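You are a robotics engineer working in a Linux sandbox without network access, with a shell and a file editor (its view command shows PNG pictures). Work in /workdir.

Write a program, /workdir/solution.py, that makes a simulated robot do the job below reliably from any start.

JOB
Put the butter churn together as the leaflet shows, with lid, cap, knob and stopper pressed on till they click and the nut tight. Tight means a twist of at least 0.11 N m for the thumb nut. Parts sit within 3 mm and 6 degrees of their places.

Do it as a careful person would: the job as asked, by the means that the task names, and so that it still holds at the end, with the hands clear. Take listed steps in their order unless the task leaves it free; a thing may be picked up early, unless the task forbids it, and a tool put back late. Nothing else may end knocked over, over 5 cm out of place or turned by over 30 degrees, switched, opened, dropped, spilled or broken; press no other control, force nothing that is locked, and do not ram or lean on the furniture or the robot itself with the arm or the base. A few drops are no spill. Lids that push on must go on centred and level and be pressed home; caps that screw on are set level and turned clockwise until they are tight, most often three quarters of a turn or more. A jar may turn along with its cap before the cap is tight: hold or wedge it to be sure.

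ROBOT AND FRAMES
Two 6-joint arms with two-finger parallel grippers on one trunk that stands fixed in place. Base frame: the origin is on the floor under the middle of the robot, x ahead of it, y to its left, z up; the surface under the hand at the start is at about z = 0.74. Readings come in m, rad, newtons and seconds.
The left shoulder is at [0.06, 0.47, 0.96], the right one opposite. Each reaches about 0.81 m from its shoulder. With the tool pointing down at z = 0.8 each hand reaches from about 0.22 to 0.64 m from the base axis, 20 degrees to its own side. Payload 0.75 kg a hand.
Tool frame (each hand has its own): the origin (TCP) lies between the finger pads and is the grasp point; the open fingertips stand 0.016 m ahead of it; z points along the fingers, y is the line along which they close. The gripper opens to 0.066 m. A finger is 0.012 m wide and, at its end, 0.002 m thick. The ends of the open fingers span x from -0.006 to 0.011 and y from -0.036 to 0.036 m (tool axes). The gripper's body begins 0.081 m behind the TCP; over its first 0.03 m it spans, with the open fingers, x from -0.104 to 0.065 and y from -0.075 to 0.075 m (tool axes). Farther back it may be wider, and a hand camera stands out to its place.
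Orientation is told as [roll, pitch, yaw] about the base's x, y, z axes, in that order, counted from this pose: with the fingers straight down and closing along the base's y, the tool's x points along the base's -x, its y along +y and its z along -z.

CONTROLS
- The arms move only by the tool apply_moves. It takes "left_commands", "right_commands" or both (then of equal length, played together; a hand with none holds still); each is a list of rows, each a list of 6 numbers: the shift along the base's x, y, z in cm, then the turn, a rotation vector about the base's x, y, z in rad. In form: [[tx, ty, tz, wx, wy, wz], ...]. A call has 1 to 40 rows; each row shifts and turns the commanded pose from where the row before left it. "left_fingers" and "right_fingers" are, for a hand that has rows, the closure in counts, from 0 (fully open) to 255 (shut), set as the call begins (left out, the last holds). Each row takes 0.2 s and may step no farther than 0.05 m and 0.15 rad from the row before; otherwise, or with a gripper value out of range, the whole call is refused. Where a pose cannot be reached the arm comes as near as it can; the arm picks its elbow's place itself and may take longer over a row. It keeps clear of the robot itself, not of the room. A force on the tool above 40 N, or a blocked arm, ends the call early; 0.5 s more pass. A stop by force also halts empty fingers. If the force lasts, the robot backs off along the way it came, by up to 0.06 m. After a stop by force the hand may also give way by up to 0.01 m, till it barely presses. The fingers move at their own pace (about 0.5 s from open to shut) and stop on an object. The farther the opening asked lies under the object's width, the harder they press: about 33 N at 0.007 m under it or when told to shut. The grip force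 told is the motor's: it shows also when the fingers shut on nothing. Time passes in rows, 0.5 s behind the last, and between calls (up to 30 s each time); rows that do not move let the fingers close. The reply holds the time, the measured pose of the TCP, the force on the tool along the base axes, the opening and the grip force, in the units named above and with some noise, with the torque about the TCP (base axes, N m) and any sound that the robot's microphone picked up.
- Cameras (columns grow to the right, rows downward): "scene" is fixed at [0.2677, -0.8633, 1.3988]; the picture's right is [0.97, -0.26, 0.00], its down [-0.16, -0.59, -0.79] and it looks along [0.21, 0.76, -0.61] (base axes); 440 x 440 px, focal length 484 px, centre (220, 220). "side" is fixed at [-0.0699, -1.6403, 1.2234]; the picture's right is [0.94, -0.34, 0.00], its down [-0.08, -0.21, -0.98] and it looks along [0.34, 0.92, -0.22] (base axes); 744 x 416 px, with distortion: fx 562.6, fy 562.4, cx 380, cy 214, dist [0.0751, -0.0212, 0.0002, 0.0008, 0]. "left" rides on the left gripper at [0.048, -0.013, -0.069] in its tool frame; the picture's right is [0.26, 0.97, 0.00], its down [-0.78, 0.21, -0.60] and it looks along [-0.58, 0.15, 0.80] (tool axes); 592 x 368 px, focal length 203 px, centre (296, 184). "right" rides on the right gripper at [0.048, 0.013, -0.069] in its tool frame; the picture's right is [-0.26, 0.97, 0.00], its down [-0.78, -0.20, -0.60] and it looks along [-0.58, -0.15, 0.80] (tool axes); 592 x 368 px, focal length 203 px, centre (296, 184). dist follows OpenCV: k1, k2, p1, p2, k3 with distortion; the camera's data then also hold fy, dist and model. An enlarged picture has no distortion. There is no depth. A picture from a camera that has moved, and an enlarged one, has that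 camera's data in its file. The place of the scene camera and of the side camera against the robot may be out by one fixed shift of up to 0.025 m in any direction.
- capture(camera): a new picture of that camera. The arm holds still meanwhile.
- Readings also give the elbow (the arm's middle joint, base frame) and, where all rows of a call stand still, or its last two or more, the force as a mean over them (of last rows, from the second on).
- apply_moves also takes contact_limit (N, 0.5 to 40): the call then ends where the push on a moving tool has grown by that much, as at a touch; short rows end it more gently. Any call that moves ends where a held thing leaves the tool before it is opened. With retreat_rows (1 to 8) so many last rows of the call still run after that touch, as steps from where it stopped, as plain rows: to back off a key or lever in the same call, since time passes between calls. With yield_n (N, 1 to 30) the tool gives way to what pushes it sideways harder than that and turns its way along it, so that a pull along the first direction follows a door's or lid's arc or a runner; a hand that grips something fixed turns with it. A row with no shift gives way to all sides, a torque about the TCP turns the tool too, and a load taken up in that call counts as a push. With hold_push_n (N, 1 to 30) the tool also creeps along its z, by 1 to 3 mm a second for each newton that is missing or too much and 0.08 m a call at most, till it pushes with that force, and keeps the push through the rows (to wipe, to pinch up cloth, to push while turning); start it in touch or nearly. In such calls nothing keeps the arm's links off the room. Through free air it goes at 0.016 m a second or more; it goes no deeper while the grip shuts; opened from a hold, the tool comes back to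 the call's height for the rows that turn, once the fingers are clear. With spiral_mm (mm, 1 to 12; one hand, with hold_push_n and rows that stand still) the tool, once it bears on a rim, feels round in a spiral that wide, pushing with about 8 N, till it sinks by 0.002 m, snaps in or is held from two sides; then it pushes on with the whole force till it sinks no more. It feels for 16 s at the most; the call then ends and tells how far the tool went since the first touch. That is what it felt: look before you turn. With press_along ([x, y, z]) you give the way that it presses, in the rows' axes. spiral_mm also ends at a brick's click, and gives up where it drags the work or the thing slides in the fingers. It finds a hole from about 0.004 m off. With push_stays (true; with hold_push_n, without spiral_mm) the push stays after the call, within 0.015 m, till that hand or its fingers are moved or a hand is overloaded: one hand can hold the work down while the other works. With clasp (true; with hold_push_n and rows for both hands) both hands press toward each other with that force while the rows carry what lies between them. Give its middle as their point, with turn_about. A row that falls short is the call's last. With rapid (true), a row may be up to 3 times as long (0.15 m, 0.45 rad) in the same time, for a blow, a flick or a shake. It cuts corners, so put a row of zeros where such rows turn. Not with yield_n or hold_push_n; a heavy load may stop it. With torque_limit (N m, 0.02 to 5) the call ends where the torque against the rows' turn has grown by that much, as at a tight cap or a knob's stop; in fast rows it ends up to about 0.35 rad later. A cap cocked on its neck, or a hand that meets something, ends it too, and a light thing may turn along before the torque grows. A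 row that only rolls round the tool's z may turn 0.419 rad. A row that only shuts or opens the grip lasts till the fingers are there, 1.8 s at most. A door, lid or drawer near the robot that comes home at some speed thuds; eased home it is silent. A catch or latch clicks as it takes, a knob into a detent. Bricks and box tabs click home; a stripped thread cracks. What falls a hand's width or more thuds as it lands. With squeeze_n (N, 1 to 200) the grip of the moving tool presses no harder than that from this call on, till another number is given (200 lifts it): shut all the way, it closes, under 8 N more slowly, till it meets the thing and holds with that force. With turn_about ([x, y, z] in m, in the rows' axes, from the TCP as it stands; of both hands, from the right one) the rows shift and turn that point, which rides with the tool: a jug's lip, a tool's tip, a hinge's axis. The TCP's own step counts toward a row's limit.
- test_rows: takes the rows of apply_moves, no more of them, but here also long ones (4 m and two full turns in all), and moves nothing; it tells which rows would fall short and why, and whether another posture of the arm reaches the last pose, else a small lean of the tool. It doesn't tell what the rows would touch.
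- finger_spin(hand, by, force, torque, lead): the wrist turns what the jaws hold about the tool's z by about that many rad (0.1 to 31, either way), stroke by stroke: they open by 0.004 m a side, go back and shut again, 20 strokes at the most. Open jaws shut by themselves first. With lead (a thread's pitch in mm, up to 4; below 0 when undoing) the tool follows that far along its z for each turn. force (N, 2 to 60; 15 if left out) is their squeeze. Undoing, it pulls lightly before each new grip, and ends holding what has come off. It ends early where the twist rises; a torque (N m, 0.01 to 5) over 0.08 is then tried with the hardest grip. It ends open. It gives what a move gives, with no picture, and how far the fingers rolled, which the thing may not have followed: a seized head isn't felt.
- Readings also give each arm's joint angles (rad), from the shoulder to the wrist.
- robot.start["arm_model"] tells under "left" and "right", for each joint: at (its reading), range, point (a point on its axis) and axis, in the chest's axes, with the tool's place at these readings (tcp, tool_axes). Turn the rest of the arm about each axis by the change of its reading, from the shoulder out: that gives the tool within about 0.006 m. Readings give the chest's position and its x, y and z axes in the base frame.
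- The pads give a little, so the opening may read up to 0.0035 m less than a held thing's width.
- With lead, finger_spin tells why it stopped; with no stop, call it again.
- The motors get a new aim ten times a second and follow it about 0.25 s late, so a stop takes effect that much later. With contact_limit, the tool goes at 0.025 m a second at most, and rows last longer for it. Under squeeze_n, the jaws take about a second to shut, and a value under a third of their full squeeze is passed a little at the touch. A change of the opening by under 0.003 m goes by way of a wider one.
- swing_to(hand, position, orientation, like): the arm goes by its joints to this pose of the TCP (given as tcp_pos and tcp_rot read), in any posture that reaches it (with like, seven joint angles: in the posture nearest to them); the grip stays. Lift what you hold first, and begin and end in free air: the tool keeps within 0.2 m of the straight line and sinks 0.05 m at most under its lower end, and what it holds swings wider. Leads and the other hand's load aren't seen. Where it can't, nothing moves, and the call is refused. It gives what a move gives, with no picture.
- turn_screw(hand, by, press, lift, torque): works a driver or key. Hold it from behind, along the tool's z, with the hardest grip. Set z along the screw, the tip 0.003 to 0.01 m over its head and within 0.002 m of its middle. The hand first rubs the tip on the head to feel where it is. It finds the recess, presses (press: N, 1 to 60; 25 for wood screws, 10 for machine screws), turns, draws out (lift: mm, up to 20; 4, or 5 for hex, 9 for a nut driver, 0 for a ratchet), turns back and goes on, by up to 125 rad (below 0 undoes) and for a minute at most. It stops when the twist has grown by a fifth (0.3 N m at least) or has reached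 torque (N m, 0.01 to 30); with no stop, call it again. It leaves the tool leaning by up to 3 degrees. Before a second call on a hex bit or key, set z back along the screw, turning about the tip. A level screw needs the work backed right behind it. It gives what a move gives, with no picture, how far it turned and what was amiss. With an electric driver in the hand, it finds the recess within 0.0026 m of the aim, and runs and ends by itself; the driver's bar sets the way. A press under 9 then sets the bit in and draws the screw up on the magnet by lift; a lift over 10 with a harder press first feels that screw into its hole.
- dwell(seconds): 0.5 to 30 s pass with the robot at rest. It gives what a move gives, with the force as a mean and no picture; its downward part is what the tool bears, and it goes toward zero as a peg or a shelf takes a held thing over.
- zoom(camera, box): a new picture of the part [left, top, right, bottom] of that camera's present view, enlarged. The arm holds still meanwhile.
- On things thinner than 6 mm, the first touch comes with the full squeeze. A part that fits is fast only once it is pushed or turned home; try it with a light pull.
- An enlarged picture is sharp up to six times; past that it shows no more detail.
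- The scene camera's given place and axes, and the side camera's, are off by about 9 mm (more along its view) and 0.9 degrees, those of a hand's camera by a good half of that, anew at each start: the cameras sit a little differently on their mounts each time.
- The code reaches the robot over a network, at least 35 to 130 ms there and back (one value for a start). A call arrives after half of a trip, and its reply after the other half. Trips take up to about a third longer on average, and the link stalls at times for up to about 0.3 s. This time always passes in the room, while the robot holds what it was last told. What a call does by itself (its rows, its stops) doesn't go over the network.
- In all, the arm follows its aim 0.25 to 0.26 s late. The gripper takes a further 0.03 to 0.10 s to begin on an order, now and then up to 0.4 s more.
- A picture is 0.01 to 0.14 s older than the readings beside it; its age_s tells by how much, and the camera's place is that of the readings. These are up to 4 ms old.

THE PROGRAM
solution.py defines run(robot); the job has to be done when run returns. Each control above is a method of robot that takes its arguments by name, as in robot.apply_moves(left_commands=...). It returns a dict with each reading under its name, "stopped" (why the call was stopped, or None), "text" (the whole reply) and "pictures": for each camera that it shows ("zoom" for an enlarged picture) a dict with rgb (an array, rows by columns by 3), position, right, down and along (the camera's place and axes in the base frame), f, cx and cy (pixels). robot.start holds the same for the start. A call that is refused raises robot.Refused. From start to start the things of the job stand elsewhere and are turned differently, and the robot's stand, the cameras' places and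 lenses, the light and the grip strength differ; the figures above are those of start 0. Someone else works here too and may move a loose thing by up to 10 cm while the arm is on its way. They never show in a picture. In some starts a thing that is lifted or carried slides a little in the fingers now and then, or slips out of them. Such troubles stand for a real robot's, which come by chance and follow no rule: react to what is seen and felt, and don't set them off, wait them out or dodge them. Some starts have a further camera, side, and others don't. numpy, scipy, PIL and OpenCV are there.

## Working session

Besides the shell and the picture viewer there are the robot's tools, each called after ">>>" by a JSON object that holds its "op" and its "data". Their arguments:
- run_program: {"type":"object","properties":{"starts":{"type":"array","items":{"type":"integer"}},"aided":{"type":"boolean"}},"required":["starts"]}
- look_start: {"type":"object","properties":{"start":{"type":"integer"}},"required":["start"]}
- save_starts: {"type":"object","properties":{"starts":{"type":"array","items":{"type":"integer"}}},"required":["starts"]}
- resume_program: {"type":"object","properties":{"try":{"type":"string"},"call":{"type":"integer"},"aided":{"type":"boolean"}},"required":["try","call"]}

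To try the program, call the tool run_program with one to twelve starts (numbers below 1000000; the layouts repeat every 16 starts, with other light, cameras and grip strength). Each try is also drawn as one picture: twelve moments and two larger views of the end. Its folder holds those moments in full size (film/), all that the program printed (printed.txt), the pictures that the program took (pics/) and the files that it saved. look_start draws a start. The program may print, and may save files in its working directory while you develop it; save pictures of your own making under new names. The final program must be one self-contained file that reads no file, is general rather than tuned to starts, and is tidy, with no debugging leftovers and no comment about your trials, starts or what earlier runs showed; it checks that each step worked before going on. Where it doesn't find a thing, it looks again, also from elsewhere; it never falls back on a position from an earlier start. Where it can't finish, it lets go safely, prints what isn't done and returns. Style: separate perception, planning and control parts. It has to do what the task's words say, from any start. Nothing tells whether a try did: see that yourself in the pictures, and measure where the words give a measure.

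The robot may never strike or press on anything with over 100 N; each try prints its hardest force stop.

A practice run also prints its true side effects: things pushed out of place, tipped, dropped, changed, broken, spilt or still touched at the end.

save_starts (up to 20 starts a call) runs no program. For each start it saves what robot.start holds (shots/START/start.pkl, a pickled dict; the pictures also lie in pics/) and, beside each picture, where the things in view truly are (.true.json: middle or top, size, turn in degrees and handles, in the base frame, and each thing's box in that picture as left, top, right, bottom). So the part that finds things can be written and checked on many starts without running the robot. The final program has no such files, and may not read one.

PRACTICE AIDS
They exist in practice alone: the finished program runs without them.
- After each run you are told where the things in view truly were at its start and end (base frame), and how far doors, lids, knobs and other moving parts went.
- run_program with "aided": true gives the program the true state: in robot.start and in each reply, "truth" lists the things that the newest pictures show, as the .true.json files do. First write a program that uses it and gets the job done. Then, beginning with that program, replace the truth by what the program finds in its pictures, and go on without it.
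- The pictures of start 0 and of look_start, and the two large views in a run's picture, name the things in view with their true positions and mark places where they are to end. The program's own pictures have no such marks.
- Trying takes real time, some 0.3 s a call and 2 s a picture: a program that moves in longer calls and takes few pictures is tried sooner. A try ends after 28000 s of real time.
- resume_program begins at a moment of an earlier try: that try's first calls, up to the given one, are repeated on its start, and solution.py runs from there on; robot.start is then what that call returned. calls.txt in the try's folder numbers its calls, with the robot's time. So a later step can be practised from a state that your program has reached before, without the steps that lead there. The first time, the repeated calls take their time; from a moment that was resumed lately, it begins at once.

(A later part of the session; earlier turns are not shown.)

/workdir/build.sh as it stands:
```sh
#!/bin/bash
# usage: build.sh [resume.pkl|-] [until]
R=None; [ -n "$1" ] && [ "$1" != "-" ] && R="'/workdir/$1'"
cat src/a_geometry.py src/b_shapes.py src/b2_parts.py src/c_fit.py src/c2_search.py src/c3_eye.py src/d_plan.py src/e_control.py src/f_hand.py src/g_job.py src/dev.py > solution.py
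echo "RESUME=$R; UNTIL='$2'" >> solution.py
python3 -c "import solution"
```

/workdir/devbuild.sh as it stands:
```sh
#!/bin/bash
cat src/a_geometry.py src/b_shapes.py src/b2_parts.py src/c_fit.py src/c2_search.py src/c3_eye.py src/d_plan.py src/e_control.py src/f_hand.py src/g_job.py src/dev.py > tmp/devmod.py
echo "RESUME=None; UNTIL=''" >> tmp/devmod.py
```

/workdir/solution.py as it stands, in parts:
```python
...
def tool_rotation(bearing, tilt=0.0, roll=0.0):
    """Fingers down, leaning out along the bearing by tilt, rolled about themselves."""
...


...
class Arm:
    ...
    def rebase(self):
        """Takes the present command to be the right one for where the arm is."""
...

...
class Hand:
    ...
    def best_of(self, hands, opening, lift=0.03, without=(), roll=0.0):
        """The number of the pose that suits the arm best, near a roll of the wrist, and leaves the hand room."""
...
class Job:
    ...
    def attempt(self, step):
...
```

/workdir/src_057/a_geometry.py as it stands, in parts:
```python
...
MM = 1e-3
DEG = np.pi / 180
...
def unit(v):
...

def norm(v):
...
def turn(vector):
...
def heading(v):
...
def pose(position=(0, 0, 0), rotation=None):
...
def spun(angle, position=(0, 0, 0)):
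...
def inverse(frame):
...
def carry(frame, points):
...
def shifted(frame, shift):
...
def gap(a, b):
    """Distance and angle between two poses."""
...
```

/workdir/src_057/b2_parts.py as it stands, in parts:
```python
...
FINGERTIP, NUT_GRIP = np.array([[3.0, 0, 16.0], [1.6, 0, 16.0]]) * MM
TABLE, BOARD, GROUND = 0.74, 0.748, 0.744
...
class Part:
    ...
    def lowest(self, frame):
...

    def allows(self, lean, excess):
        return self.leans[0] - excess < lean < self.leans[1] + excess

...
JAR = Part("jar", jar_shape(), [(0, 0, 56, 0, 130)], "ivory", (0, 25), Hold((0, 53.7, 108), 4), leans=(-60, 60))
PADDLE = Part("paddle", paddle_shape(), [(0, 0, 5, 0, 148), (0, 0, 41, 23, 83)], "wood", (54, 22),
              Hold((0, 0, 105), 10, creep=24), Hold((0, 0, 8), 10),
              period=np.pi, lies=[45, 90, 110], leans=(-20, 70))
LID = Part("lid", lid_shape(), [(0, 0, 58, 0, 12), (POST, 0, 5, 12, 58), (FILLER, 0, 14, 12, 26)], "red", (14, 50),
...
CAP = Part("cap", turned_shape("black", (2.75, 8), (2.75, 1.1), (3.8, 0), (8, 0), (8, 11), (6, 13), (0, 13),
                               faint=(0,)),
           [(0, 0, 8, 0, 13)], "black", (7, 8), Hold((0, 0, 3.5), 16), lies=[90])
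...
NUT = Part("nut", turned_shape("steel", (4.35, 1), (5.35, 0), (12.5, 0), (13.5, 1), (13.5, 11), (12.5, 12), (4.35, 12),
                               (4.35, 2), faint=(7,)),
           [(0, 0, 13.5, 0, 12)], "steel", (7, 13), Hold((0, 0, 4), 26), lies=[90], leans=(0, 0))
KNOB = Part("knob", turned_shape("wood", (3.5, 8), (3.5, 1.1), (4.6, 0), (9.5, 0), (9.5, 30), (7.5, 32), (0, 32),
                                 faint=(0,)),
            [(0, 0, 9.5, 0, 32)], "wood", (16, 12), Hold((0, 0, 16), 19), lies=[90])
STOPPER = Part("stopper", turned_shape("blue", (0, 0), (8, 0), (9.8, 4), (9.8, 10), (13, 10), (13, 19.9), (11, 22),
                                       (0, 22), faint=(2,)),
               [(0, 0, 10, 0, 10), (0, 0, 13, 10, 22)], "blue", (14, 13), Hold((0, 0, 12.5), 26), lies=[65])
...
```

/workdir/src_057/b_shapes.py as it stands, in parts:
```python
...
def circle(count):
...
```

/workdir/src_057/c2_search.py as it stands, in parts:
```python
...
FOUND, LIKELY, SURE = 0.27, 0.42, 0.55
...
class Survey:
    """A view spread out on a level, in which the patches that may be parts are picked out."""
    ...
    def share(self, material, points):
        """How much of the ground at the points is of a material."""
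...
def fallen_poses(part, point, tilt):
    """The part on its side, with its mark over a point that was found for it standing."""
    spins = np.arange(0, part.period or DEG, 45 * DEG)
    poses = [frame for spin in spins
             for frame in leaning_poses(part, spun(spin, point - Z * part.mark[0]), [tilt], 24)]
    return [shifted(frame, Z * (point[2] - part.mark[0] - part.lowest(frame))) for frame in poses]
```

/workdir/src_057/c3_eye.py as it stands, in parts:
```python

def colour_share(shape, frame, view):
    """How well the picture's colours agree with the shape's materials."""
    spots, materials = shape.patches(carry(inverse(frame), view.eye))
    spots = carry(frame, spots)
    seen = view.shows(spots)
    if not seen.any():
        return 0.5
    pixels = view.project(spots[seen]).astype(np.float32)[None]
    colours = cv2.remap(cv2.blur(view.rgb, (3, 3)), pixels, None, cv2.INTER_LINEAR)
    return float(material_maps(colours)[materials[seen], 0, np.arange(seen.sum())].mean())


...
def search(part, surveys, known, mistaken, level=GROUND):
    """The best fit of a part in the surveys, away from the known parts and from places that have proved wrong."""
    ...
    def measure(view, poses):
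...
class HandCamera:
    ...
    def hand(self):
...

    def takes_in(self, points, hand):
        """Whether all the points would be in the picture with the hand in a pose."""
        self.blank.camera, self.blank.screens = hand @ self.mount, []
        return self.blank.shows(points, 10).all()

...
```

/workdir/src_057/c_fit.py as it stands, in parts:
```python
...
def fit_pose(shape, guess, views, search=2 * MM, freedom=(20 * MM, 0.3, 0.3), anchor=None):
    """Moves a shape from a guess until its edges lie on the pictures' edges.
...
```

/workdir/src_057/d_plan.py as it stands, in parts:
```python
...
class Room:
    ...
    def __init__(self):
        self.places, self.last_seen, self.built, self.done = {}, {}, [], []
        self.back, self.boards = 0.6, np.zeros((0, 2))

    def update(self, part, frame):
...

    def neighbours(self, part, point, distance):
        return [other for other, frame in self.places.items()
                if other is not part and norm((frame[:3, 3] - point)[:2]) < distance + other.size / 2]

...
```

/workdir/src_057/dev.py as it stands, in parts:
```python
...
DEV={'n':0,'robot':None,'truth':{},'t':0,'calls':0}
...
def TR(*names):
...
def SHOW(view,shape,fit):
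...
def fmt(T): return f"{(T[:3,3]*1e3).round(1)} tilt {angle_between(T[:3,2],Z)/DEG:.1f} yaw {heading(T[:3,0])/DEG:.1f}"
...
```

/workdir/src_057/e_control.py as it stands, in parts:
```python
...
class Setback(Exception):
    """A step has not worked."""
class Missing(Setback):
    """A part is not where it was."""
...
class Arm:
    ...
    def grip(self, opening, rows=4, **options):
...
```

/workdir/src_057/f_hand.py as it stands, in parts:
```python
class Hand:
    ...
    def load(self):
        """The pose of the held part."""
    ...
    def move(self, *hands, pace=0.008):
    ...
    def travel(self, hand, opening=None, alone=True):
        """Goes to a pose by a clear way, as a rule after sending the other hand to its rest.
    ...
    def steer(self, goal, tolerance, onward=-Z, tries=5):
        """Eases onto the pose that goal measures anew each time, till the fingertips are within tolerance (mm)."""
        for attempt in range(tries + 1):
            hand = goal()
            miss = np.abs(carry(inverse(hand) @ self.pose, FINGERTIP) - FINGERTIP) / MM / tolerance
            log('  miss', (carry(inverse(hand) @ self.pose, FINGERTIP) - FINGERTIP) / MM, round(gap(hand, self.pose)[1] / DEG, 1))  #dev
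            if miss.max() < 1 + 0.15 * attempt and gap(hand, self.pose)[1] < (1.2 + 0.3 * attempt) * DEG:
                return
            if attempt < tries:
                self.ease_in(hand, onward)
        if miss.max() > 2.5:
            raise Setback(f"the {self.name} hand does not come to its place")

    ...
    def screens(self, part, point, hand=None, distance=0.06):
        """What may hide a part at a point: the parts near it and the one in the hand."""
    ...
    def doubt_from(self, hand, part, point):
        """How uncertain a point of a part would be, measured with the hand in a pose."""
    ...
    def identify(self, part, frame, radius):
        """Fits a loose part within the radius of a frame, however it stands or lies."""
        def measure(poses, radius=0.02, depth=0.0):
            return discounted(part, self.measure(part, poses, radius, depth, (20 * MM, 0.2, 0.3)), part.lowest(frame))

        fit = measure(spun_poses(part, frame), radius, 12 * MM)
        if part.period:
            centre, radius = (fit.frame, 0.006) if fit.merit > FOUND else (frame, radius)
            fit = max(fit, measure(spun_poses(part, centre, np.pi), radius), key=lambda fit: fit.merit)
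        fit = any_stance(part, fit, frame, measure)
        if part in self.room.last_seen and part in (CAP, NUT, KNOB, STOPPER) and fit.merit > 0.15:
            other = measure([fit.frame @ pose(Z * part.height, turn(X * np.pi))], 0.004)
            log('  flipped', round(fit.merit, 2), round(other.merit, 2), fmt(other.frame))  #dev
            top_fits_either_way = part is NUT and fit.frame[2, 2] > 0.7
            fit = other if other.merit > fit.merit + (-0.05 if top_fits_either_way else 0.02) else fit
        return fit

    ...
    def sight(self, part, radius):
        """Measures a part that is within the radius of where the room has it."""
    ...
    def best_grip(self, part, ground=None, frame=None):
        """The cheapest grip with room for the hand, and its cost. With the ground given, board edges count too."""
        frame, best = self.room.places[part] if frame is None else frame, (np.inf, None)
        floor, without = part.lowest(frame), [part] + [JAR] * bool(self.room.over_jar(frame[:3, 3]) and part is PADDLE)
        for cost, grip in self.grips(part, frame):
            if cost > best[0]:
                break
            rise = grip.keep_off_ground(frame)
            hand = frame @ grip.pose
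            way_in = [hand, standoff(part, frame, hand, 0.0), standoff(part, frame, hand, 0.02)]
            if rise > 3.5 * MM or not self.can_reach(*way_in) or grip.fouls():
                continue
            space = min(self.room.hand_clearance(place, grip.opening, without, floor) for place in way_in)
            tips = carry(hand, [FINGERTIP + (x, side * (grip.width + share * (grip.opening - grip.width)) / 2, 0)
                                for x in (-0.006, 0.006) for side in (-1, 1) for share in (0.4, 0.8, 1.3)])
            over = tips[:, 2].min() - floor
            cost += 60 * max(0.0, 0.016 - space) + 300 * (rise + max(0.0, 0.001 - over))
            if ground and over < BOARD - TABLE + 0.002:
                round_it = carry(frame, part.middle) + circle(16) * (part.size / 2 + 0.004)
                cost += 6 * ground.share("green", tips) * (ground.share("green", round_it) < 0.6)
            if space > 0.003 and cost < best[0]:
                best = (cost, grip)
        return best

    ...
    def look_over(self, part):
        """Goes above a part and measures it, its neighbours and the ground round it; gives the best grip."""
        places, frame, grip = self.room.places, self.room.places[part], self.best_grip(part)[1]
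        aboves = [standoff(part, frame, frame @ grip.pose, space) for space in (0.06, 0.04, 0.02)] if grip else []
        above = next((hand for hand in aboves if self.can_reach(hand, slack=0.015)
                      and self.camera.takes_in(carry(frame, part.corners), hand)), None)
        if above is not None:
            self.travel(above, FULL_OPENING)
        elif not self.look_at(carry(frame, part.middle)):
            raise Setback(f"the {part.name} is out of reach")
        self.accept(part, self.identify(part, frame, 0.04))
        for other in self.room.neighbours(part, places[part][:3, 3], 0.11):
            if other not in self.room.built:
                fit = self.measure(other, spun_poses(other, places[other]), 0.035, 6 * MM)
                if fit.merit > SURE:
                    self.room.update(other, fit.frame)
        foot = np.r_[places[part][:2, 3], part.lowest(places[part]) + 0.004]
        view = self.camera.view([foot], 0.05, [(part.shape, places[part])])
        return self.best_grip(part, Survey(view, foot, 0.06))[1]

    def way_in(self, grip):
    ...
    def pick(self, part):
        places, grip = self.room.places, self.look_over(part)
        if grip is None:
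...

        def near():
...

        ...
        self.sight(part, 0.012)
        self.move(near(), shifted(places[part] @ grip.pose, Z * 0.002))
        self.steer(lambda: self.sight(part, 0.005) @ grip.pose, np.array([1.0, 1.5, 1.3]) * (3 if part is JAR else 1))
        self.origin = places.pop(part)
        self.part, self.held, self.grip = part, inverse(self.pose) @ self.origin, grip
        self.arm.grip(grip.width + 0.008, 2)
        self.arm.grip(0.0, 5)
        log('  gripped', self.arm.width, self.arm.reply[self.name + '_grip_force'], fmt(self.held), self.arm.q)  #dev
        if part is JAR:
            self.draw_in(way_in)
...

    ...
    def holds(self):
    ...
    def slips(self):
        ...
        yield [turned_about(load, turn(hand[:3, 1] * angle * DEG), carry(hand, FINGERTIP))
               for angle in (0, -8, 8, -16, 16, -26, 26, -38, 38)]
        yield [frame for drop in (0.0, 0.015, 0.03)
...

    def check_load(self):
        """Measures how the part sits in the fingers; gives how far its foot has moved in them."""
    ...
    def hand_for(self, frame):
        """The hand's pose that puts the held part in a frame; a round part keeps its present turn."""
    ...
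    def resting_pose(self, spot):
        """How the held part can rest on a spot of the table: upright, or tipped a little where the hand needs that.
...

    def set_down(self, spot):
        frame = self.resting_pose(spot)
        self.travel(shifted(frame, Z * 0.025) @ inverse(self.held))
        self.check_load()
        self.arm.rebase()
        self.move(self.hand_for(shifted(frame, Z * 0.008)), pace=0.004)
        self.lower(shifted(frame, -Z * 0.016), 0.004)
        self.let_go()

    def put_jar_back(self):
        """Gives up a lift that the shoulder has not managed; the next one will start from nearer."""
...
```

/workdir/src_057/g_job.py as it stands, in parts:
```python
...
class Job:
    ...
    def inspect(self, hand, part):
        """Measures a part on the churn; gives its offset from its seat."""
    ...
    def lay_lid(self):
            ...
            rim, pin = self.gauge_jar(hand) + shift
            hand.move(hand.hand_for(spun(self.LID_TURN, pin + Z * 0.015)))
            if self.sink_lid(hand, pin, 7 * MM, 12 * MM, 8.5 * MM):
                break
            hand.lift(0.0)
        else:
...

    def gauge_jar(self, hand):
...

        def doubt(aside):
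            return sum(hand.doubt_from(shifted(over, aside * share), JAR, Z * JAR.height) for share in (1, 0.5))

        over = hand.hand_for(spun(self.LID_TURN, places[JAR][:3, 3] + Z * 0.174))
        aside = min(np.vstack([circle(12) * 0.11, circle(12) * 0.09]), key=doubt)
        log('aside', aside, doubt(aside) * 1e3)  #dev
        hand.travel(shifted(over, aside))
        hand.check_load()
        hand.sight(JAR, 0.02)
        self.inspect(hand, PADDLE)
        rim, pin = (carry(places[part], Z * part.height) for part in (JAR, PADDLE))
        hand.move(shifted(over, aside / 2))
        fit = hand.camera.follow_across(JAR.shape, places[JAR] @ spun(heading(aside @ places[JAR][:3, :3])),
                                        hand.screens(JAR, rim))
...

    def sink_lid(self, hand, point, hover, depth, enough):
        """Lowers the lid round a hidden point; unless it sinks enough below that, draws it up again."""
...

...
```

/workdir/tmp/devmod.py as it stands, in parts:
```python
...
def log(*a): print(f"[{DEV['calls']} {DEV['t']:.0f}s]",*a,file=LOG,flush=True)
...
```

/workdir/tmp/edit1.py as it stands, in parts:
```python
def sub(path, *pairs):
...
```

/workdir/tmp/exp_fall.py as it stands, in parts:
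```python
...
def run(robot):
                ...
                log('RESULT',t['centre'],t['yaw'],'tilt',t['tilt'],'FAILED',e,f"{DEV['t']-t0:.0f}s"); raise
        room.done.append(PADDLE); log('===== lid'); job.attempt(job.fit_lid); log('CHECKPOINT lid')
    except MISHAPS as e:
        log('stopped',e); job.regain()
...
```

```bash
cd /workdir && cat > tmp/missstat.py <<'EOF'
import re,glob,numpy as np,collections
rows=collections.defaultdict(list)
for f in sorted(glob.glob('runs/0[45][0-9]_start*/log.txt')):
    if int(f[5:8])<45: continue
    k=0;last=None;stage=''
    for line in open(f):
        m=re.match(r'\[(\d+) .*  miss \[(.*)\] ',line)
        if '=====' in line: stage=line.split()[-1]
        if m:
            c=int(m[1]); v=np.array(m[2].split(),float)
            k=k+1 if last is not None and c-last<=4 and seq else 0
            last=c; seq=True
            rows[min(k,3)].append((v[2],f,c,stage))
        elif any(w in line for w in('load','gripped','lower','press','stroke','SETBACK','=====','HOVER')): seq=False
for k in sorted(rows):
    z=np.array([r[0] for r in rows[k]])
    print(k,len(z),np.percentile(z,[0,0.2,1,5,50,95,99,100]).round(1))
for k in (1,2):
    print(k,[(round(r[0],1),r[1][5:-8],r[2],r[3]) for r in sorted(rows[k]) if r[0]<-3.2 and '057_start145' not in r[1] and '057_start138' not in r[1]][:50])
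EOF
python3 tmp/missstat.py
```

```text
0 2867 [-36.  -22.7 -21.3 -12.3  -2.    1.1   3.4   8.1]
1 2402 [-34.2 -16.5  -7.9  -2.7   0.    2.8   4.4  15. ]
2 1235 [-15.4 -12.5  -7.9  -2.8  -0.2   2.3   5.8  18.6]
3 787 [-11.1 -10.1  -8.3  -4.8  -0.4   2.    4.9  17.9]
1 [(np.float64(-34.2), '048_start47', 1055, 'knob'), (np.float64(-30.6), '048_start47', 930, 'knob'), (np.float64(-22.3), '050_start57', 511, 'nut'), (np.float64(-19.5), '046_start2', 630, 'paddle'), (np.float64(-16.7), '046_start2', 603, 'paddle'), (np.float64(-16.5), '048_start11', 592, 'knob'), (np.float64(-16.4), '048_start11', 619, 'knob'), (np.float64(-12.3), '046_start2', 578, 'paddle'), (np.float64(-11.7), '046_start2', 554, 'paddle'), (np.float64(-9.9), '049_start19', 481, 'nut'), (np.float64(-9.6), '057_start148', 318, 'lid'), (np.float64(-9.3), '051_start61', 471, 'nut'), (np.float64(-8.8), '051_start53', 213, 'lid'), (np.float64(-8.3), '056_start137', 206, 'lid'), (np.float64(-7.9), '051_start53', 161, 'lid'), (np.float64(-7.5), '049_start23', 197, 'lid'), (np.float64(-6.5), '057_start148', 325, 'lid'), (np.float64(-6.5), '051_start53', 165, 'lid'), (np.float64(-5.8), '051_start49', 383, 'nut'), (np.float64(-5.8), '048_start47', 1198, 'knob'), (np.float64(-5.1), '048_start21', 372, 'nut'), (np.float64(-4.9), '050_start57', 200, 'lid'), (np.float64(-4.8), '057_start150', 267, 'lid'), (np.float64(-4.7), '051_start74', 412, 'nut'), (np.float64(-4.7), '056_start141', 203, 'paddle'), (np.float64(-4.7), '048_start27', 259, 'cap'), (np.float64(-4.7), '049_start33', 246, 'gear'), (np.float64(-4.5), '048_start19', 800, 'knob'), (np.float64(-4.5), '048_start19', 782, 'knob'), (np.float64(-4.4), '048_start19', 816, 'knob'), (np.float64(-4.4), '047_start2', 156, 'lid'), (np.float64(-4.3), '045_start0', 190,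 'gear'), (np.float64(-4.2), '048_start19', 764, 'knob'), (np.float64(-4.2), '056_start137', 210, 'lid'), (np.float64(-4.1), '049_start33', 644, 'stopper'), (np.float64(-4.1), '048_start42', 441, 'nut'), (np.float64(-4.0), '048_start23', 413, 'nut'), (np.float64(-4.0), '054_start82', 183, 'lid'), (np.float64(-3.9), '051_start53', 241, 'lid'), (np.float64(-3.8), '051_start74', 460, 'nut'), (np.float64(-3.8), '050_start56', 470, 'nut'), (np.float64(-3.8), '057_start148', 331, 'lid'), (np.float64(-3.7), '051_start53', 168, 'lid'), (np.float64(-3.6), '055_start117', 221, 'lid'), (np.float64(-3.6), '047_start22', 226, 'lid'), (np.float64(-3.6), '051_start54', 439, 'nut'), (np.float64(-3.5), '045_start3', 159, 'lid'), (np.float64(-3.5), '049_start22', 411, 'nut'), (np.float64(-3.5), '046_start14', 75, ''), (np.float64(-3.5), '046_start2', 213, 'nut')]
2 [(np.float64(-15.4), '048_start47', 1057, 'knob'), (np.float64(-14.2), '048_start47', 932, 'knob'), (np.float64(-12.8), '050_start61', 479, 'nut'), (np.float64(-12.0), '046_start2', 632, 'paddle'), (np.float64(-10.6), '046_start2', 605, 'paddle'), (np.float64(-9.9), '050_start57', 513, 'nut'), (np.float64(-9.8), '046_start2', 556, 'paddle'), (np.float64(-9.4), '046_start2', 580, 'paddle'), (np.float64(-7.6), '048_start11', 594, 'knob'), (np.float64(-6.8), '049_start23', 198, 'lid'), (np.float64(-6.5), '051_start68', 424, 'nut'), (np.float64(-5.7), '046_start8', 212, 'cap'), (np.float64(-5.4), '049_start19', 483, 'nut'), (np.float64(-5.3), '048_start21', 374, 'nut'), (np.float64(-5.3), '048_start11', 621, 'knob'), (np.float64(-5.1), '051_start53', 214, 'lid'), (np.float64(-5.1), '057_start148', 326, 'lid'), (np.float64(-4.9), '056_start140', 562, 'nut'), (np.float64(-4.8), '056_start137', 207, 'lid'), (np.float64(-4.6), '056_start141',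 205, 'paddle'), (np.float64(-4.5), '051_start53', 486, 'nut'), (np.float64(-4.5), '048_start19', 818, 'knob'), (np.float64(-4.5), '046_start9', 347, 'stopper'), (np.float64(-4.5), '048_start19', 784, 'knob'), (np.float64(-4.3), '051_start75', 343, 'nut'), (np.float64(-4.1), '048_start19', 766, 'knob'), (np.float64(-4.1), '051_start53', 169, 'lid'), (np.float64(-4.0), '056_start135', 387, 'nut'), (np.float64(-3.9), '049_start33', 646, 'stopper'), (np.float64(-3.9), '051_start57', 127, 'paddle'), (np.float64(-3.7), '051_start53', 162, 'lid'), (np.float64(-3.6), '056_start137', 211, 'lid'), (np.float64(-3.6), '056_start138', 180, 'lid'), (np.float64(-3.6), '049_start27', 224, 'cap'), (np.float64(-3.5), '049_start21', 327, 'nut'), (np.float64(-3.5), '056_start141', 260, 'paddle'), (np.float64(-3.5), '050_start48', 388, 'nut'), (np.float64(-3.5), '049_start11', 345, 'nut'), (np.float64(-3.4), '046_start9', 206, 'nut'), (np.float64(-3.4), '057_start148', 319, 'lid'), (np.float64(-3.3), '048_start45', 386, 'nut'), (np.float64(-3.2), '051_start57', 436, 'nut')]
```

```bash
cd /workdir && show(){ echo "--- $1 $2"; awk -v c=$2 '{n=$1; gsub(/\[/,"",n); if (n+0>=c-6 && n+0<=c+8) print}' runs/$1/log.txt | grep -v "lean\|truth" | cut -c1-130 | head -${3:-16}; }; show 050_start57 511 12; show 051_start61 471 12; show 051_start53 213; show 056_start137 206; show 049_start23 197; show 051_start68 424 12; show 056_start141 203 12
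```

```text
--- 050_start57 511
[507 780s] sight nut 0.66 0.91 n188 [214.5 155.8 741.9] tilt 1.1 yaw 0.3 v171
[509 782s] sight nut 0.63 0.70 n187 [214.5 157.2 741.9] tilt 1.1 yaw 0.3 v172
[509 782s]   miss [ -2.16  -0.19 -17.46] 0.5
[511 784s] sight nut 0.62 0.81 n187 [214.4 156.7 741.3] tilt 0.9 yaw 0.5 v173
[511 784s]   miss [ -0.56   2.42 -22.26] 1.0
[513 787s] sight nut 0.71 0.79 n187 [215.  157.2 741.9] tilt 0.7 yaw 0.6 v174
[513 787s]   miss [-1.56  0.17 -9.89] 1.2
[515 789s] sight nut 0.68 0.85 n187 [214.7 157.2 741.7] tilt 0.6 yaw 0.8 v175
[515 789s]   miss [-0.33 -1.57 -5.23] 0.1
[517 792s] sight nut 0.67 0.73 n187 [214.9 157.2 741.8] tilt 0.5 yaw 1.0 v176
[517 792s]   miss [-1.76 -1.74 -1.94] 0.2
[519 794s] sight nut 0.66 0.89 n187 [214.9 157.2 741.8] tilt 0.8 yaw 1.1 v177
--- 051_start61 471
[465 754s] sight lid 0.73 0.92 n395 [261.8 -10.7 868. ] tilt 0.0 yaw 167.1 v156
[467 758s] sight lid 0.75 0.90 n372 [261.4 -10.8 868.3] tilt 0.0 yaw 167.1 v157
[467 758s]   miss [ 1.18 -0.05 -0.06] 0.1
[471 762s] track nut 0.72 0.63 n188 [219.1  -1.8 913.5] tilt 1.0 yaw 168.8 v158
[471 762s]   miss [ 5.1  -2.27 -9.26] 1.1
[473 765s] track nut 0.74 0.56 n187 [218.9  -1.7 913.3] tilt 1.1 yaw 168.8 v159
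[473 765s]   miss [ 0.02  0.18 -1.67] 1.5
[475 767s] track nut 0.75 0.62 n187 [218.8  -1.5 913.7] tilt 1.2 yaw 168.8 v160
[475 767s]   miss [-1.66  0.14 -0.53] 0.7
[477 769s] track nut 0.71 0.65 n187 [218.7  -1.7 913.6] tilt 1.3 yaw 168.8 v161
[477 769s]   miss [-1.34 -0.79 -1.53] 0.3
--- 051_start53 213
[207 339s] sight jar 0.86 0.50 n114 [273.7  -0.8 738.5] tilt 0.2 yaw 13.9 v55
[207 339s] seen [[[272.71   0.43 867.4 ]
[208 342s]   miss [ 0.17  0.1  -4.33] 0.6
[209 344s]   miss [0.54 1.39 2.56] 0.5
[210 346s]   miss [0.24 0.61 1.06] 0.3
[211 346s]   load 0.69 0.77 [  1.7 -37.8  47.7] tilt 179.0 yaw 90.0 0.0092 v56
[212 349s]   miss [  1.05  -0.65 -17.82] 0.5
[213 351s]   miss [ 2.32  0.42 -8.82] 1.0
[214 353s]   miss [ 1.76  0.23 -5.11] 0.7
[215 356s]   miss [-0.12 -0.3  -2.11] 0.4
[218 356s]   load 0.62 0.73 [  4.  -45.5  32.2] tilt 163.6 yaw 87.6 0.0123 v59
[218 356s]   miss [-0.23 -2.17 -6.19] 17.3
[219 361s]   miss [0.52 2.92 1.05] 0.7
[220 363s]   miss [0.46 2.92 1.37] 0.6
[221 365s]   miss [0.44 2.81 1.25] 0.4
--- 056_start137 206
[200 306s]   miss [-0.58 -0.25  0.  ] 0.4
[201 306s]   load 0.75 0.95 [ 0.4 37.6 48.6] tilt 167.6 yaw -97.1 0.0094 v57
[202 308s]   lower 8.0 [0.88 0.7  8.27] [ 0.7 -2.9  3.5]
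[203 310s]   lower 8.0 [2.25 0.22 1.42] [ 2.3 -5.8  6.7]
[204 312s]   lower 3.4 [ 2.65 -0.16  1.14] [  8.2 -22.6   2.8]
[205 312s]   load 0.75 0.97 [ 0.4 38.1 47.9] tilt 166.5 yaw -98.2 0.0094 v58
[205 312s]   REL lid 0.012 [  2.43   1.71 -10.06] [267.8  15.  887.6] tilt 2.0 yaw -179.1
[205 312s]   miss [  3.01   0.99 -11.78] 2.2
[206 314s]   miss [ 1.5   2.38 -8.34] 1.2
[207 317s]   miss [ 0.05  0.22 -4.81] 0.5
[208 319s]   miss [ 1.1   1.66 -2.44] 0.5
[209 319s]   load 0.80 0.92 [-8.3 41.2 40.7] tilt 152.8 yaw -97.0 0.0101 v59
[209 319s]   miss [ 0.14  1.11 -3.99] 14.5
[210 322s]   miss [ 2.18 -0.88 -4.15] 0.3
[211 324s]   miss [ 3.26  1.7  -3.63] 0.8
[212 326s]   miss [ 3.04  1.24 -2.95] 0.7
--- 049_start23 197
[192 316s] sight jar 0.74 0.97 n352 [280.8   0.9 736.1] tilt 0.1 yaw -31.5 v52
[192 316s] seen [[[280.42   2.48 865.57]
[193 319s]   miss [-0.49  0.49 -5.71] 0.4
[194 321s]   miss [ 0.49 -0.42  1.82] 0.4
[195 321s]   load 0.69 0.91 [ 6.1 37.7 47.4] tilt 170.6 yaw -90.1 0.0093 v53
[196 324s]   miss [ -4.39   2.23 -15.53] 0.8
[197 326s]   miss [-1.94  2.37 -7.52] 1.2
[198 328s]   miss [-2.78  1.08 -6.79] 0.9
[199 330s]   miss [-2.59  1.99 -4.78] 1.0
[200 332s]   miss [ 4.79 -1.05  9.05] 1.5
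[201 335s]   miss [ 3.01 -1.5   5.9 ] 1.0
[201 335s] SETBACK the left hand does not come to its place 
--- 051_start68 424
[418 648s] sight lid 0.69 0.83 n414 [267.  -7. 847.] tilt 0.0 yaw -179.8 v139
[418 648s]   miss [ 2.71  0.22 -1.28] 0.2
[420 651s] sight lid 0.69 0.88 n416 [267.3  -6.9 847.1] tilt 0.0 yaw -179.8 v140
[420 651s]   miss [ 0.99 -1.05  0.34] 0.3
[424 655s] track nut 0.77 0.90 n188 [236.8   0.4 916.9] tilt 0.5 yaw -178.1 v141
[424 655s]   miss [ 5.71 -3.73 -6.54] 1.8
[426 657s] track nut 0.74 0.93 n186 [236.5   0.7 917.1] tilt 0.1 yaw -178.1 v142
[426 657s]   miss [-0.29  0.89 -1.41] 0.4
[430 680s]   stroke False 2.8452284951816584 0.09036977878211422 5.2 [1.1 3.6 3.2]
--- 056_start141 203
[199 298s] sight paddle 0.54 0.71 n259 [528.3 261.2 802.1] tilt 109.9 yaw -60.3 v68
[201 303s] sight paddle 0.57 0.67 n273 [528.4 259.7 803.2] tilt 110.0 yaw -60.8 v69
[201 303s]   miss [-4.08  1.17 -5.21] 1.0
[203 306s] sight paddle 0.55 0.64 n272 [529.5 259.3 803.1] tilt 110.0 yaw -61.0 v70
[203 306s]   miss [-4.5   1.94 -4.73] 0.7
[205 308s] sight paddle 0.54 0.66 n270 [531.  259.2 803. ] tilt 110.0 yaw -61.3 v71
[205 308s]   miss [-4.41  2.14 -4.64] 0.6
[207 311s] sight paddle 0.54 0.66 n270 [532.4 258.6 802.7] tilt 109.9 yaw -61.4 v72
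[207 311s]   miss [-4.39  2.25 -4.58] 0.6
[209 313s] sight paddle 0.53 0.66 n270 [533.  258.3 803. ] tilt 110.0 yaw -61.7 v73
[209 313s]   miss [-4.27  2.29 -4.73] 0.8
[210 316s]   > apply_moves stopped in row 8 (left hand): the force on the tool passed its limit at 40 N (the readings are from aft
```

```bash
cd /workdir && cat > tmp/lidstat2.py <<'EOF'
import re,glob,numpy as np
for f in sorted(glob.glob('runs/05[4-9]_start*/log.txt'))+sorted(glob.glob('runs/06*_start*/log.txt')):
    L=open(f).read().split('\n'); out=[]
    for i,l in enumerate(L):
        if 'REL lid' in l or 'HOVER' in l:
            tr={}
            for m in L[i+1:i+4]:
                g=re.search(r'truth (\w+) \[(.*?)\] (\S+) tilt (\d+) \[(.*?)\]',m)
                if g: tr[g[1]]=(np.array(g[2].split(','),float)*1e3,int(g[4]),np.array(g[5].split(','),float)*1e3)
            if len(tr)<3: continue
            v=np.array(re.search(r'\[([^\[\]]*)\]',l.split(']',1)[1])[1].split(),float)
            d=(tr['lid'][0]-tr['jar'][0])[:2].round().astype(int)
            out.append(f"{'H' if 'HOVER' in l else 'R'} b{v[2]:.0f} t{tr['lid'][0][2]-28.8-895.8:.0f} ({d[0]},{d[1]}) L{tr['lid'][1]} P{tr['paddle'][1]}")
    if out: print(f[5:-8],' | '.join(out)[:230])
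EOF
python3 tmp/lidstat2.py
```

```text
054_start78 R b-11 t-15 (0,-4) L0 P1 | R b-5 t-33 (0,-1) L1 P0
054_start82 R b-15 t-17 (-1,1) L0 P0 | R b-5 t-33 (0,-1) L1 P0
054_start83 R b-13 t-14 (0,0) L0 P0 | R b-5 t-33 (0,0) L1 P0
054_start84 R b-14 t-17 (0,-1) L0 P0 | R b-4 t-33 (0,-1) L1 P0
054_start85 R b-13 t-15 (1,-1) L0 P0 | R b-5 t-33 (0,-1) L1 P0
054_start86 R b-15 t-16 (-2,1) L0 P0 | R b-5 t-33 (0,-1) L0 P0
054_start87 R b-12 t-15 (1,-1) L0 P0 | R b-5 t-33 (0,0) L1 P0
054_start88 R b-13 t-15 (-2,0) L0 P1 | R b-6 t-33 (0,-1) L1 P0
054_start89 R b-12 t-13 (2,-2) L0 P0 | R b-5 t-33 (0,0) L0 P0
054_start90 R b-13 t-15 (-2,-1) L0 P0 | R b-5 t-33 (0,-1) L1 P0
054_start92 R b-15 t-17 (-2,2) L0 P1 | R b-5 t-33 (0,-1) L1 P0
055_start100 R b-14 t-15 (1,1) L0 P0 | R b-5 t-33 (0,0) L1 P0
055_start117 R b-13 t-14 (-1,-2) L0 P0 | R b-5 t-33 (1,0) L1 P0
055_start120 R b-14 t-15 (0,1) L0 P0 | R b-5 t-33 (0,-1) L1 P0
055_start121 R b-18 t-19 (-1,0) L0 P0 | R b-5 t-33 (-1,0) L1 P0
055_start122 R b-12 t-15 (-4,1) L0 P1 | R b-5 t-33 (0,-1) L1 P0
055_start94 R b-15 t-18 (-2,-3) L0 P1 | R b-5 t-33 (0,-1) L1 P0
055_start98 R b-14 t-15 (0,0) L1 P0 | R b-5 t-33 (0,0) L1 P0
055_start99 R b-13 t-16 (-1,0) L0 P0 | R b-5 t-33 (0,-1) L1 P0
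056_start130 R b-0 t-2 (1,-1) L2 P5 | R b-1 t-3 (3,-1) L5 P5 | R b-1 t-3 (1,3) L6 P6 | R b-7 t-9 (-2,-1) L2 P6 | R b-2 t-4 (0,-2) L11 P7 | R b-12 t-12 (6,0) L0 P4 | R b-5 t-33 (0,-1) L1 P0
056_start131 R b-14 t-16 (0,-1) L0 P0 | R b-4 t-33 (0,0) L1 P0
056_start132 R b-12 t-13 (1,-2) L0 P0 | R b-5 t-33 (0,-1) L1 P0
056_start133 R b-10 t-12 (1,-1) L0 P0 | R b-5 t-33 (0,0) L0 P0
056_start134 R b-14 t-14 (-1,2) L0 P0 | R b-6 t-33 (0,0) L0 P0
056_start135 R b-13 t-15 (1,-2) L0 P0 | R b-6 t-33 (0,0) L1 P0
056_start136 R b-15 t-16 (-2,1) L1 P0 | R b-6 t-33 (0,-1) L1 P0
056_start137 R b-2 t-2 (-7,9) L3 P1 | R b-10 t-12 (-7,10) L14 P3 | R b-10 t-10 (-6,12) L4 P4 | R b-12 t-13 (4,4) L0 P2 | R b-5 t-33 (0,0) L1 P0
056_start138 R b-13 t-20 (-5,-1) L1 P2 | R b-0 t-33 (-1,-1) L1 P0 | R b-0 t-33 (0,-1) L1 P0 | R b7 t-27 (-4,-1) L1 P2 | R b-13 t-15 (-5,-1) L0 P3 | R b-5 t-33 (0,0) L0 P0
056_start139 R b-15 t-17 (-1,1) L0 P0 | R b-6 t-33 (1,0) L0 P0
056_start140 R b-16 t-17 (1,0) L1 P0 | R b-5 t-33 (0,0) L1 P0
057_start130 H b8 t5 (-3,2) L0 P0 | R b-13 t-16 (-1,-1) L0 P0 | H b5 t-24 (0,2) L0 P0 | R b-4 t-33 (0,-1) L0 P0
057_start137 H b8 t6 (-1,-2) L1 P0 | R b-13 t-15 (0,-1) L0 P0 | H b3 t-25 (-1,-1) L0 P0 | R b-6 t-33 (0,-1) L1 P0
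057_start141 H b5 t3 (-3,2) L1 P0 | R b-15 t-18 (0,2) L0 P0 | H b5 t-23 (1,2) L0 P1 | R b-5 t-33 (0,0) L1 P0
057_start147 H b5 t5 (2,-1) L0 P0 | R b-12 t-12 (0,-1) L0 P0 | H b6 t-21 (1,0) L0 P0 | R b-6 t-33 (0,-1) L1 P0
057_start148 H b6 t4 (-1,0) L0 P5 | R b0 t-2 (1,-2) L2 P5 | H b6 t9 (-3,2) L0 P5 | R b-11 t-8 (-3,0) L0 P5
057_start150 H b7 t6 (-1,-2) L1 P0 | R b-16 t-17 (-1,2) L1 P1 | H b3 t-24 (0,0) L0 P0 | R b-6 t-33 (0,-1) L1 P0
```

```bash
cd /workdir/tmp && cat > e70.py <<'EOF'
from edit1 import sub
sub('b2_parts.py',
 ("period=np.pi, lies=[45, 90, 110]", "period=np.pi, lies=[55, 90, 110]"),
)
sub('c2_search.py',
 ("    spins = np.arange(0, part.period or DEG, 45 * DEG)\n", "    spins = np.arange(0, part.period or DEG, 30 * DEG)\n"),
 ('''def colour_share(shape, frame, view):''',
  '''def end_for_end(part, frame):
    """The part turned over in its place; the paddle so that its blades look the same."""
    return frame @ pose(Z * (2 * part.mark[0] if part is PADDLE else part.height), turn(unit(X + Y) * np.pi))


def colour_share(shape, frame, view):'''),
)
sub('c3_eye.py',
 ('''    def takes_in(self, points, hand):''',
  '''    def follow_lean(self, shape, frame, screens):
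        """Follows a shape that stands on its origin and may lean there by some degrees."""
        view = self.view(carry(frame, shape.creases[::5, :3]), 15 * MM, screens)
        leans = [np.zeros(3), *circle(6) * 2 * DEG, *circle(14) * 4.5 * DEG]
        fit = max((fit_pose(shape, frame @ pose(rotation=turn(lean)), [view], 3 * MM, (0.5 * MM, 0.03, 0.1))
                   for lean in leans), key=lambda fit: fit.score)
        SHOW(view, shape, fit)  #dev
        return fit

    def takes_in(self, points, hand):'''),
)
sub('d_plan.py',
 ('''        self.back, self.boards = 0.6, np.zeros((0, 2))
''', '''        self.back, self.boards, self.snags = 0.6, np.zeros((0, 2)), []
'''),
 ('''    def neighbours(self, part, point, distance):''',
  '''    def snags_at(self, hand):
        """How often the fingers have failed to come down to about this place."""
        return sum(norm(carry(hand, FINGERTIP) - carry(snag, FINGERTIP)) < 0.015
                   and abs(hand[:3, 1] @ snag[:3, 1]) > np.cos(25 * DEG) for snag in self.snags)

    def neighbours(self, part, point, distance):'''),
)
sub('f_hand.py',
 ('''            miss = np.abs(carry(inverse(hand) @ self.pose, FINGERTIP) - FINGERTIP) / MM / tolerance
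            log('  miss', (carry(inverse(hand) @ self.pose, FINGERTIP) - FINGERTIP) / MM, round(gap(hand, self.pose)[1] / DEG, 1))  #dev
''', '''            miss = np.abs(carry(inverse(hand) @ self.pose, FINGERTIP) - FINGERTIP) / MM / tolerance
            log('  miss', (carry(inverse(hand) @ self.pose, FINGERTIP) - FINGERTIP) / MM, round(gap(hand, self.pose)[1] / DEG, 1), 'fz', self.arm.force[2])  #dev
            if attempt and self.pose[2, 3] > hand[2, 3] + 3 * MM and self.arm.force[2] > self.BORNE:
                raise Setback(f"something holds the {self.name} hand up")
'''),
 ('''        if part in self.room.last_seen and part in (CAP, NUT, KNOB, STOPPER) and fit.merit > 0.15:
            other = measure([fit.frame @ pose(Z * part.height, turn(X * np.pi))], 0.004)
''', '''        fallen = fit.frame[2, 2] < 0.9 if part is PADDLE else part in self.room.last_seen
        if fallen and part in (PADDLE, CAP, NUT, KNOB, STOPPER) and fit.merit > 0.15:
            other = measure([end_for_end(part, fit.frame)], 0.004)
'''),
 ('''            cost += 60 * max(0.0, 0.016 - space) + 300 * (rise + max(0.0, 0.001 - over))
            if ground and over < BOARD - TABLE + 0.002:
                round_it = carry(frame, part.middle) + circle(16) * (part.size / 2 + 0.004)
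                cost += 6 * ground.share("green", tips) * (ground.share("green", round_it) < 0.6)
''', '''            cost += 60 * max(0.0, 0.016 - space) + 300 * (rise + max(0.0, 0.001 - over)) + 12 * self.room.snags_at(hand)
            if ground and over < BOARD - TABLE + 0.002 and ground.share("green", part.round_foot(frame)) < 0.6:
                cost += (60 if part is PADDLE else 6) * ground.share("green", tips)
'''),
 ('''        foot = np.r_[places[part][:2, 3], part.lowest(places[part]) + 0.004]
        view = self.camera.view([foot], 0.05, [(part.shape, places[part])])
        return self.best_grip(part, Survey(view, foot, 0.06))[1]
''', '''        spot = np.r_[carry(places[part], part.middle)[:2], part.lowest(places[part]) + 0.004]
        view = self.camera.view([spot], part.size / 2 + 0.035, [(part.shape, places[part])])
        return self.best_grip(part, Survey(view, spot, part.size / 2 + 0.045))[1]
'''),
 ('''        self.move(near(), shifted(places[part] @ grip.pose, Z * 0.002))
        self.steer(lambda: self.sight(part, 0.005) @ grip.pose, np.array([1.0, 1.5, 1.3]) * (3 if part is JAR else 1))
        self.origin = places.pop(part)
''', '''        try:
            self.move(near(), shifted(places[part] @ grip.pose, Z * 0.002))
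            self.steer(lambda: self.sight(part, 0.005) @ grip.pose, np.array([1.0, 1.5, 1.3]) * (1 + 2 * (part is JAR)))
        except Setback as setback:
            self.room.snags += [places[part] @ grip.pose] * (not isinstance(setback, Missing))
            raise
        self.origin, self.room.snags = places.pop(part), []
'''),
 ("(0, -8, 8, -16, 16, -26, 26, -38, 38)]", "(0, -8, 8, -16, 16, -26, 26, -38, 38, -52, 52)]"),
 ('''    def set_down(self, spot):
        frame = self.resting_pose(spot)
        self.travel(shifted(frame, Z * 0.025) @ inverse(self.held))
        self.check_load()
''', '''    def set_down(self, spot):
        """Puts the held part on the table; by feel alone if it cannot be made out in the hand."""
        frame = self.resting_pose(spot)
        self.travel(shifted(frame, Z * 0.025) @ inverse(self.held))
        try:
            self.check_load()
        except Setback:
            if not self.holds():
                raise
'''),
)
sub('b2_parts.py',
 ('''    def allows(self, lean, excess):''',
  '''    def round_foot(self, frame):
        """Places on the ground round the points on which the part rests."""
        corners = carry(frame, self.corners)
        return (corners[corners[:, 2] < self.lowest(frame) + 2 * MM, None] + circle(8) * 7 * MM).reshape(-1, 3)

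    def allows(self, lean, excess):'''),
)
sub('g_job.py',
 ('''            hand.move(hand.hand_for(spun(self.LID_TURN, pin + Z * 0.015)))
            if self.sink_lid(hand, pin, 7 * MM, 12 * MM, 8.5 * MM):
''', '''            hand.move(*(hand.hand_for(spun(self.LID_TURN, pin + Z * height)) for height in (0.026, 0.016)))
            if self.sink_lid(hand, pin, 8 * MM, 17 * MM, 13.5 * MM):
'''),
 ('''        def doubt(aside):
            return sum(hand.doubt_from(shifted(over, aside * share), JAR, Z * JAR.height) for share in (1, 0.5))

        over = hand.hand_for(spun(self.LID_TURN, places[JAR][:3, 3] + Z * 0.174))
        aside = min(np.vstack([circle(12) * 0.11, circle(12) * 0.09]), key=doubt)
        log('aside', aside, doubt(aside) * 1e3)  #dev
        hand.travel(shifted(over, aside))
        hand.check_load()
        hand.sight(JAR, 0.02)
        self.inspect(hand, PADDLE)
        rim, pin = (carry(places[part], Z * part.height) for part in (JAR, PADDLE))
        hand.move(shifted(over, aside / 2))
''', '''        def over(shift):
            return hand.hand_for(spun(self.LID_TURN, places[JAR][:3, 3] + Z * 0.181 + shift))

        def doubt(aside):
            return sum(hand.doubt_from(over(aside * share), JAR, Z * JAR.height) for share in (1, 0.5))

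        aside = min(np.vstack([circle(12) * 0.11, circle(12) * 0.09]), key=doubt)
        log('aside', aside, doubt(aside) * 1e3)  #dev
        hand.travel(over(aside))
        hand.check_load()
        rim, pin = carry(hand.sight(JAR, 0.02), Z * JAR.height), self.find_pin(hand)
        aside = (hand.load[:3, 3] - rim) * (1, 1, 0)
        hand.move(over(aside), over(aside / 2))
'''),
 ('''    def sink_lid(self, hand, point, hover, depth, enough):''',
  '''    def find_pin(self, hand):
        """The top of the paddle, which may lean in its socket."""
        seat = self.room.seat(PADDLE)
        seat = seat @ spun(heading((inverse(seat) @ self.room.places[PADDLE])[:3, 0]))
        fit = hand.camera.follow_lean(PADDLE.shape, seat, hand.screens(PADDLE, seat[:3, 3]))
        log('  PIN', f'{fit.score:.2f} n{fit.count}', fmt(inverse(seat) @ fit.frame), f'v{DEV["n"]}'); TR('paddle')  #dev
        if fit.score < FOUND:
            raise Missing(PADDLE)
        self.room.places[PADDLE] = fit.frame
        return np.r_[carry(fit.frame, Z * PADDLE.height)[:2], seat[2, 3] + PADDLE.height]

    def sink_lid(self, hand, point, hover, depth, enough):'''),
)
EOF
python3 e70.py && cd .. && ./devbuild.sh && cat devbuild.sh && grep -n "def circle" -A4 src/a_geometry.py && awk 'length>120' <(cat src/[a-g]*.py | grep -v '#dev')
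```

```text
Traceback (most recent call last):
  File "/workdir/tmp/e70.py", line 5, in <module>
    sub('c2_search.py',
    ~~~^^^^^^^^^^^^^^^^
  File "/workdir/tmp/edit1.py", line 4, in sub
    assert s.count(a) == 1, (path, s.count(a), a)
           ^^^^^^^^^^^^^^^
AssertionError: ('c2_search.py', 0, 'def colour_share(shape, frame, view):')
```

```bash
cd /workdir/tmp && python3 - <<'EOF'
s=open('e70.py').read()
s=s.replace('''sub('b2_parts.py',
 ("period=np.pi, lies=[45, 90, 110]", "period=np.pi, lies=[55, 90, 110]"),
)
''','')
s=s.replace('''30 * DEG)\\n"),
 (\'\'\'def colour_share''','''30 * DEG)\\n"),
)
sub('c3_eye.py',
 (\'\'\'def colour_share''')
open('e70.py','w').write(s)
EOF
python3 e70.py && cd .. && ./devbuild.sh; grep -n "def circle" -A4 src/a_geometry.py; cat src/[a-g]*.py | grep -v '#dev' | awk 'length>120'; head -30 src/c3_eye.py; grep -n "lies=\[55" src/b2_parts.py
```

```text
        s.p=np.array(r[h+'_tcp_pos']); s.R=rpy(r[h+'_tcp_rot']); s.q=np.array(r[h+'_joint angles']); s.F=np.array(r[h+'_contact_force']); s.w=r[h+'_grip_width']; s.last=r
        print(t,s.h,'t',s.last['time'],'cmd',s.cp.round(4),'err mm',((s.p-s.cp)*1e3).round(1),'deg',np.degrees(logR(s.R@s.cR.T)).round(2),'F',s.F,'w',s.w,'q',s.q,s.last['stopped'])
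        cv2.line(im,tuple(((p-t)*16).round().astype(int)),tuple(((p+t)*16).round().astype(int)),(255,0,255),1,cv2.LINE_AA,4)
    cv2.putText(im,f"{DEV['n']} c{DEV['calls']} s{fit.score:.2f} c{fit.colour:.2f} n{fit.count}",(4,im.shape[0]-6),0,.6,(255,255,0),2)
    if DEV.get('keep'): pickle.dump((view.rgb,view.f,view.centre,view.camera,view.screens and [(s.__dict__,f) for s,f in view.screens],shape.__dict__,fit.frame,fit.score),open(f"v{DEV['n']:03d}.pkl",'wb'))
    pickle.dump(dict(rgb=view.rgb,f=view.f,centre=view.centre,camera=view.camera,hand=view.hand,width=hand.arm.width,patch=patch,truth=DEV['truth']),open(f"s{DEV['calls']:03d}.pkl",'wb'))
    st={'room':job.room.__dict__,'dev':{k:DEV[k] for k in('truth','calls','n')},'start':dict(DEV['robot'].start),'clicks':job.link.clicks,
        'job':{k:v for k,v in job.__dict__.items() if k not in('link','room','hands','scout','worker') and not callable(v)},'worker':job.hands.index(job.worker),
        'H':[dict(arm={a:b for a,b in h.arm.__dict__.items() if a not in('robot','body')},mount=h.camera.mount,errors=h.camera.errors,cov=h.camera.covariance,part=h.part,held=h.held,grip=None) for h in job.hands]}
    Pick(open(f'ck_{name}.pkl','wb')).dump(st); log('CHECKPOINT',name,'call',DEV['calls'],f'cpu {time.process_time():.0f}')
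        job.room.__dict__.update(st['room']); job.__dict__.update(st['job']); job.link.clicks=st['clicks']; job.worker=job.hands[st['worker']]
            h.arm.__dict__.update(d['arm']); h.camera.mount=d['mount']; h.camera.errors=d.get('errors',np.zeros(6)); h.camera.covariance=d.get('cov',h.camera.covariance); h.part=d['part']; h.held=d['held']
        job.scout.find=lambda parts:[job.scout.survey(p,0.0) for p in Scout.PATCHES+Scout.FRONT]; job.work=lambda:job.attempt(job.prepare); job.withdraw=lambda:None


def end_for_end(part, frame):
    """The part turned over in its place; the paddle so that its blades look the same."""
    return frame @ pose(Z * (2 * part.mark[0] if part is PADDLE else part.height), turn(unit(X + Y) * np.pi))


def colour_share(shape, frame, view):
    """How well the picture's colours agree with the shape's materials."""
    spots, materials = shape.patches(carry(inverse(frame), view.eye))
    spots = carry(frame, spots)
    seen = view.shows(spots)
    if not seen.any():
        return 0.5
    pixels = view.project(spots[seen]).astype(np.float32)[None]
    colours = cv2.remap(cv2.blur(view.rgb, (3, 3)), pixels, None, cv2.INTER_LINEAR)
    return float(material_maps(colours)[materials[seen], 0, np.arange(seen.sum())].mean())


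def best_fit(shape, guesses, view, radius, freedom, depths=(0,), keep=4):
    """Searches a view round the guesses, nearer and farther too, and fits the likeliest."""
    size = float(np.ptp(shape.creases[:, :3], axis=0).max())
    grain = float(np.clip(size / 50, 0.4 * MM, 1.3 * MM))
    middle = shape.creases[:, :3].mean(axis=0)
    guesses = [shifted(guess, unit(carry(guess, middle) - view.eye) * depth) for guess in guesses for depth in depths]
    if size > 0.11 and radius > 0.007:
        guesses += [shifted(guesses[len(depths) // 2], way * share * radius)
                    for share in (0.4, 0.8) for way in circle(8)]
    best = Fit(guesses[0])
    for _, guess in slide(shape, guesses, view, radius, grain)[:keep]:
132:              period=np.pi, lies=[55, 90, 110], leans=(-20, 70))
```

```bash
cd /workdir && python3 - <<'EOF'
s=open('tmp/exp_fall.py').read()
s=s.replace('''        room.done.append(PADDLE); log('===== lid')''','''        if not FALLS: job.attempt(job.stand_paddle)
        room.done.append(PADDLE)
        if NUDGE:
            h=job.worker; pin=carry(room.places[PADDLE],Z*PADDLE.height); a=rng.uniform(0,6.28)
            Rs=[tool_rotation(0,0,a+k*np.pi) for k in (0,1)]
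            R=Rs[h.best_of([pose(pin-R@FINGERTIP+Z*.02,R) for R in Rs],0.004,without=[PADDLE])]; way=R[:,1]*rng.choice([-1,1])
            at=lambda d,z: pose(carry(room.places[PADDLE],Z*PADDLE.height)+way*d+Z*z-R@FINGERTIP,R)
            h.travel(at(-.02,.04),opening=0.0); h.sight(JAR,.02); h.arm.rebase(); h.move(at(-.02,-.006)); h.move(at(.005,-.006),pace=.003); h.move(at(-.003,-.004),at(-.003,.04),pace=.004)
            h.arm.grip(.06); robot.capture(camera='scene'); log('NUDGED',way); TR('paddle','jar')
        log('===== lid')''')
s=s.replace("; job.attempt(job.fit_lid); log('CHECKPOINT lid')","\n        job.attempt(job.fit_lid); log('CHECKPOINT lid')")
open('tmp/exp_fall.py','w').write(s)
EOF
./build.sh - ''; cat tmp/exp_fall.py >> solution.py; echo "SEED=1; FALLS=2; NUDGE=True" >> solution.py; python3 -c "import solution"; grep -n "^SEED" -r runs/057_start138/*.py 2>/dev/null | head -2
```

```text
2849:SEED=1; FALLS=3
```

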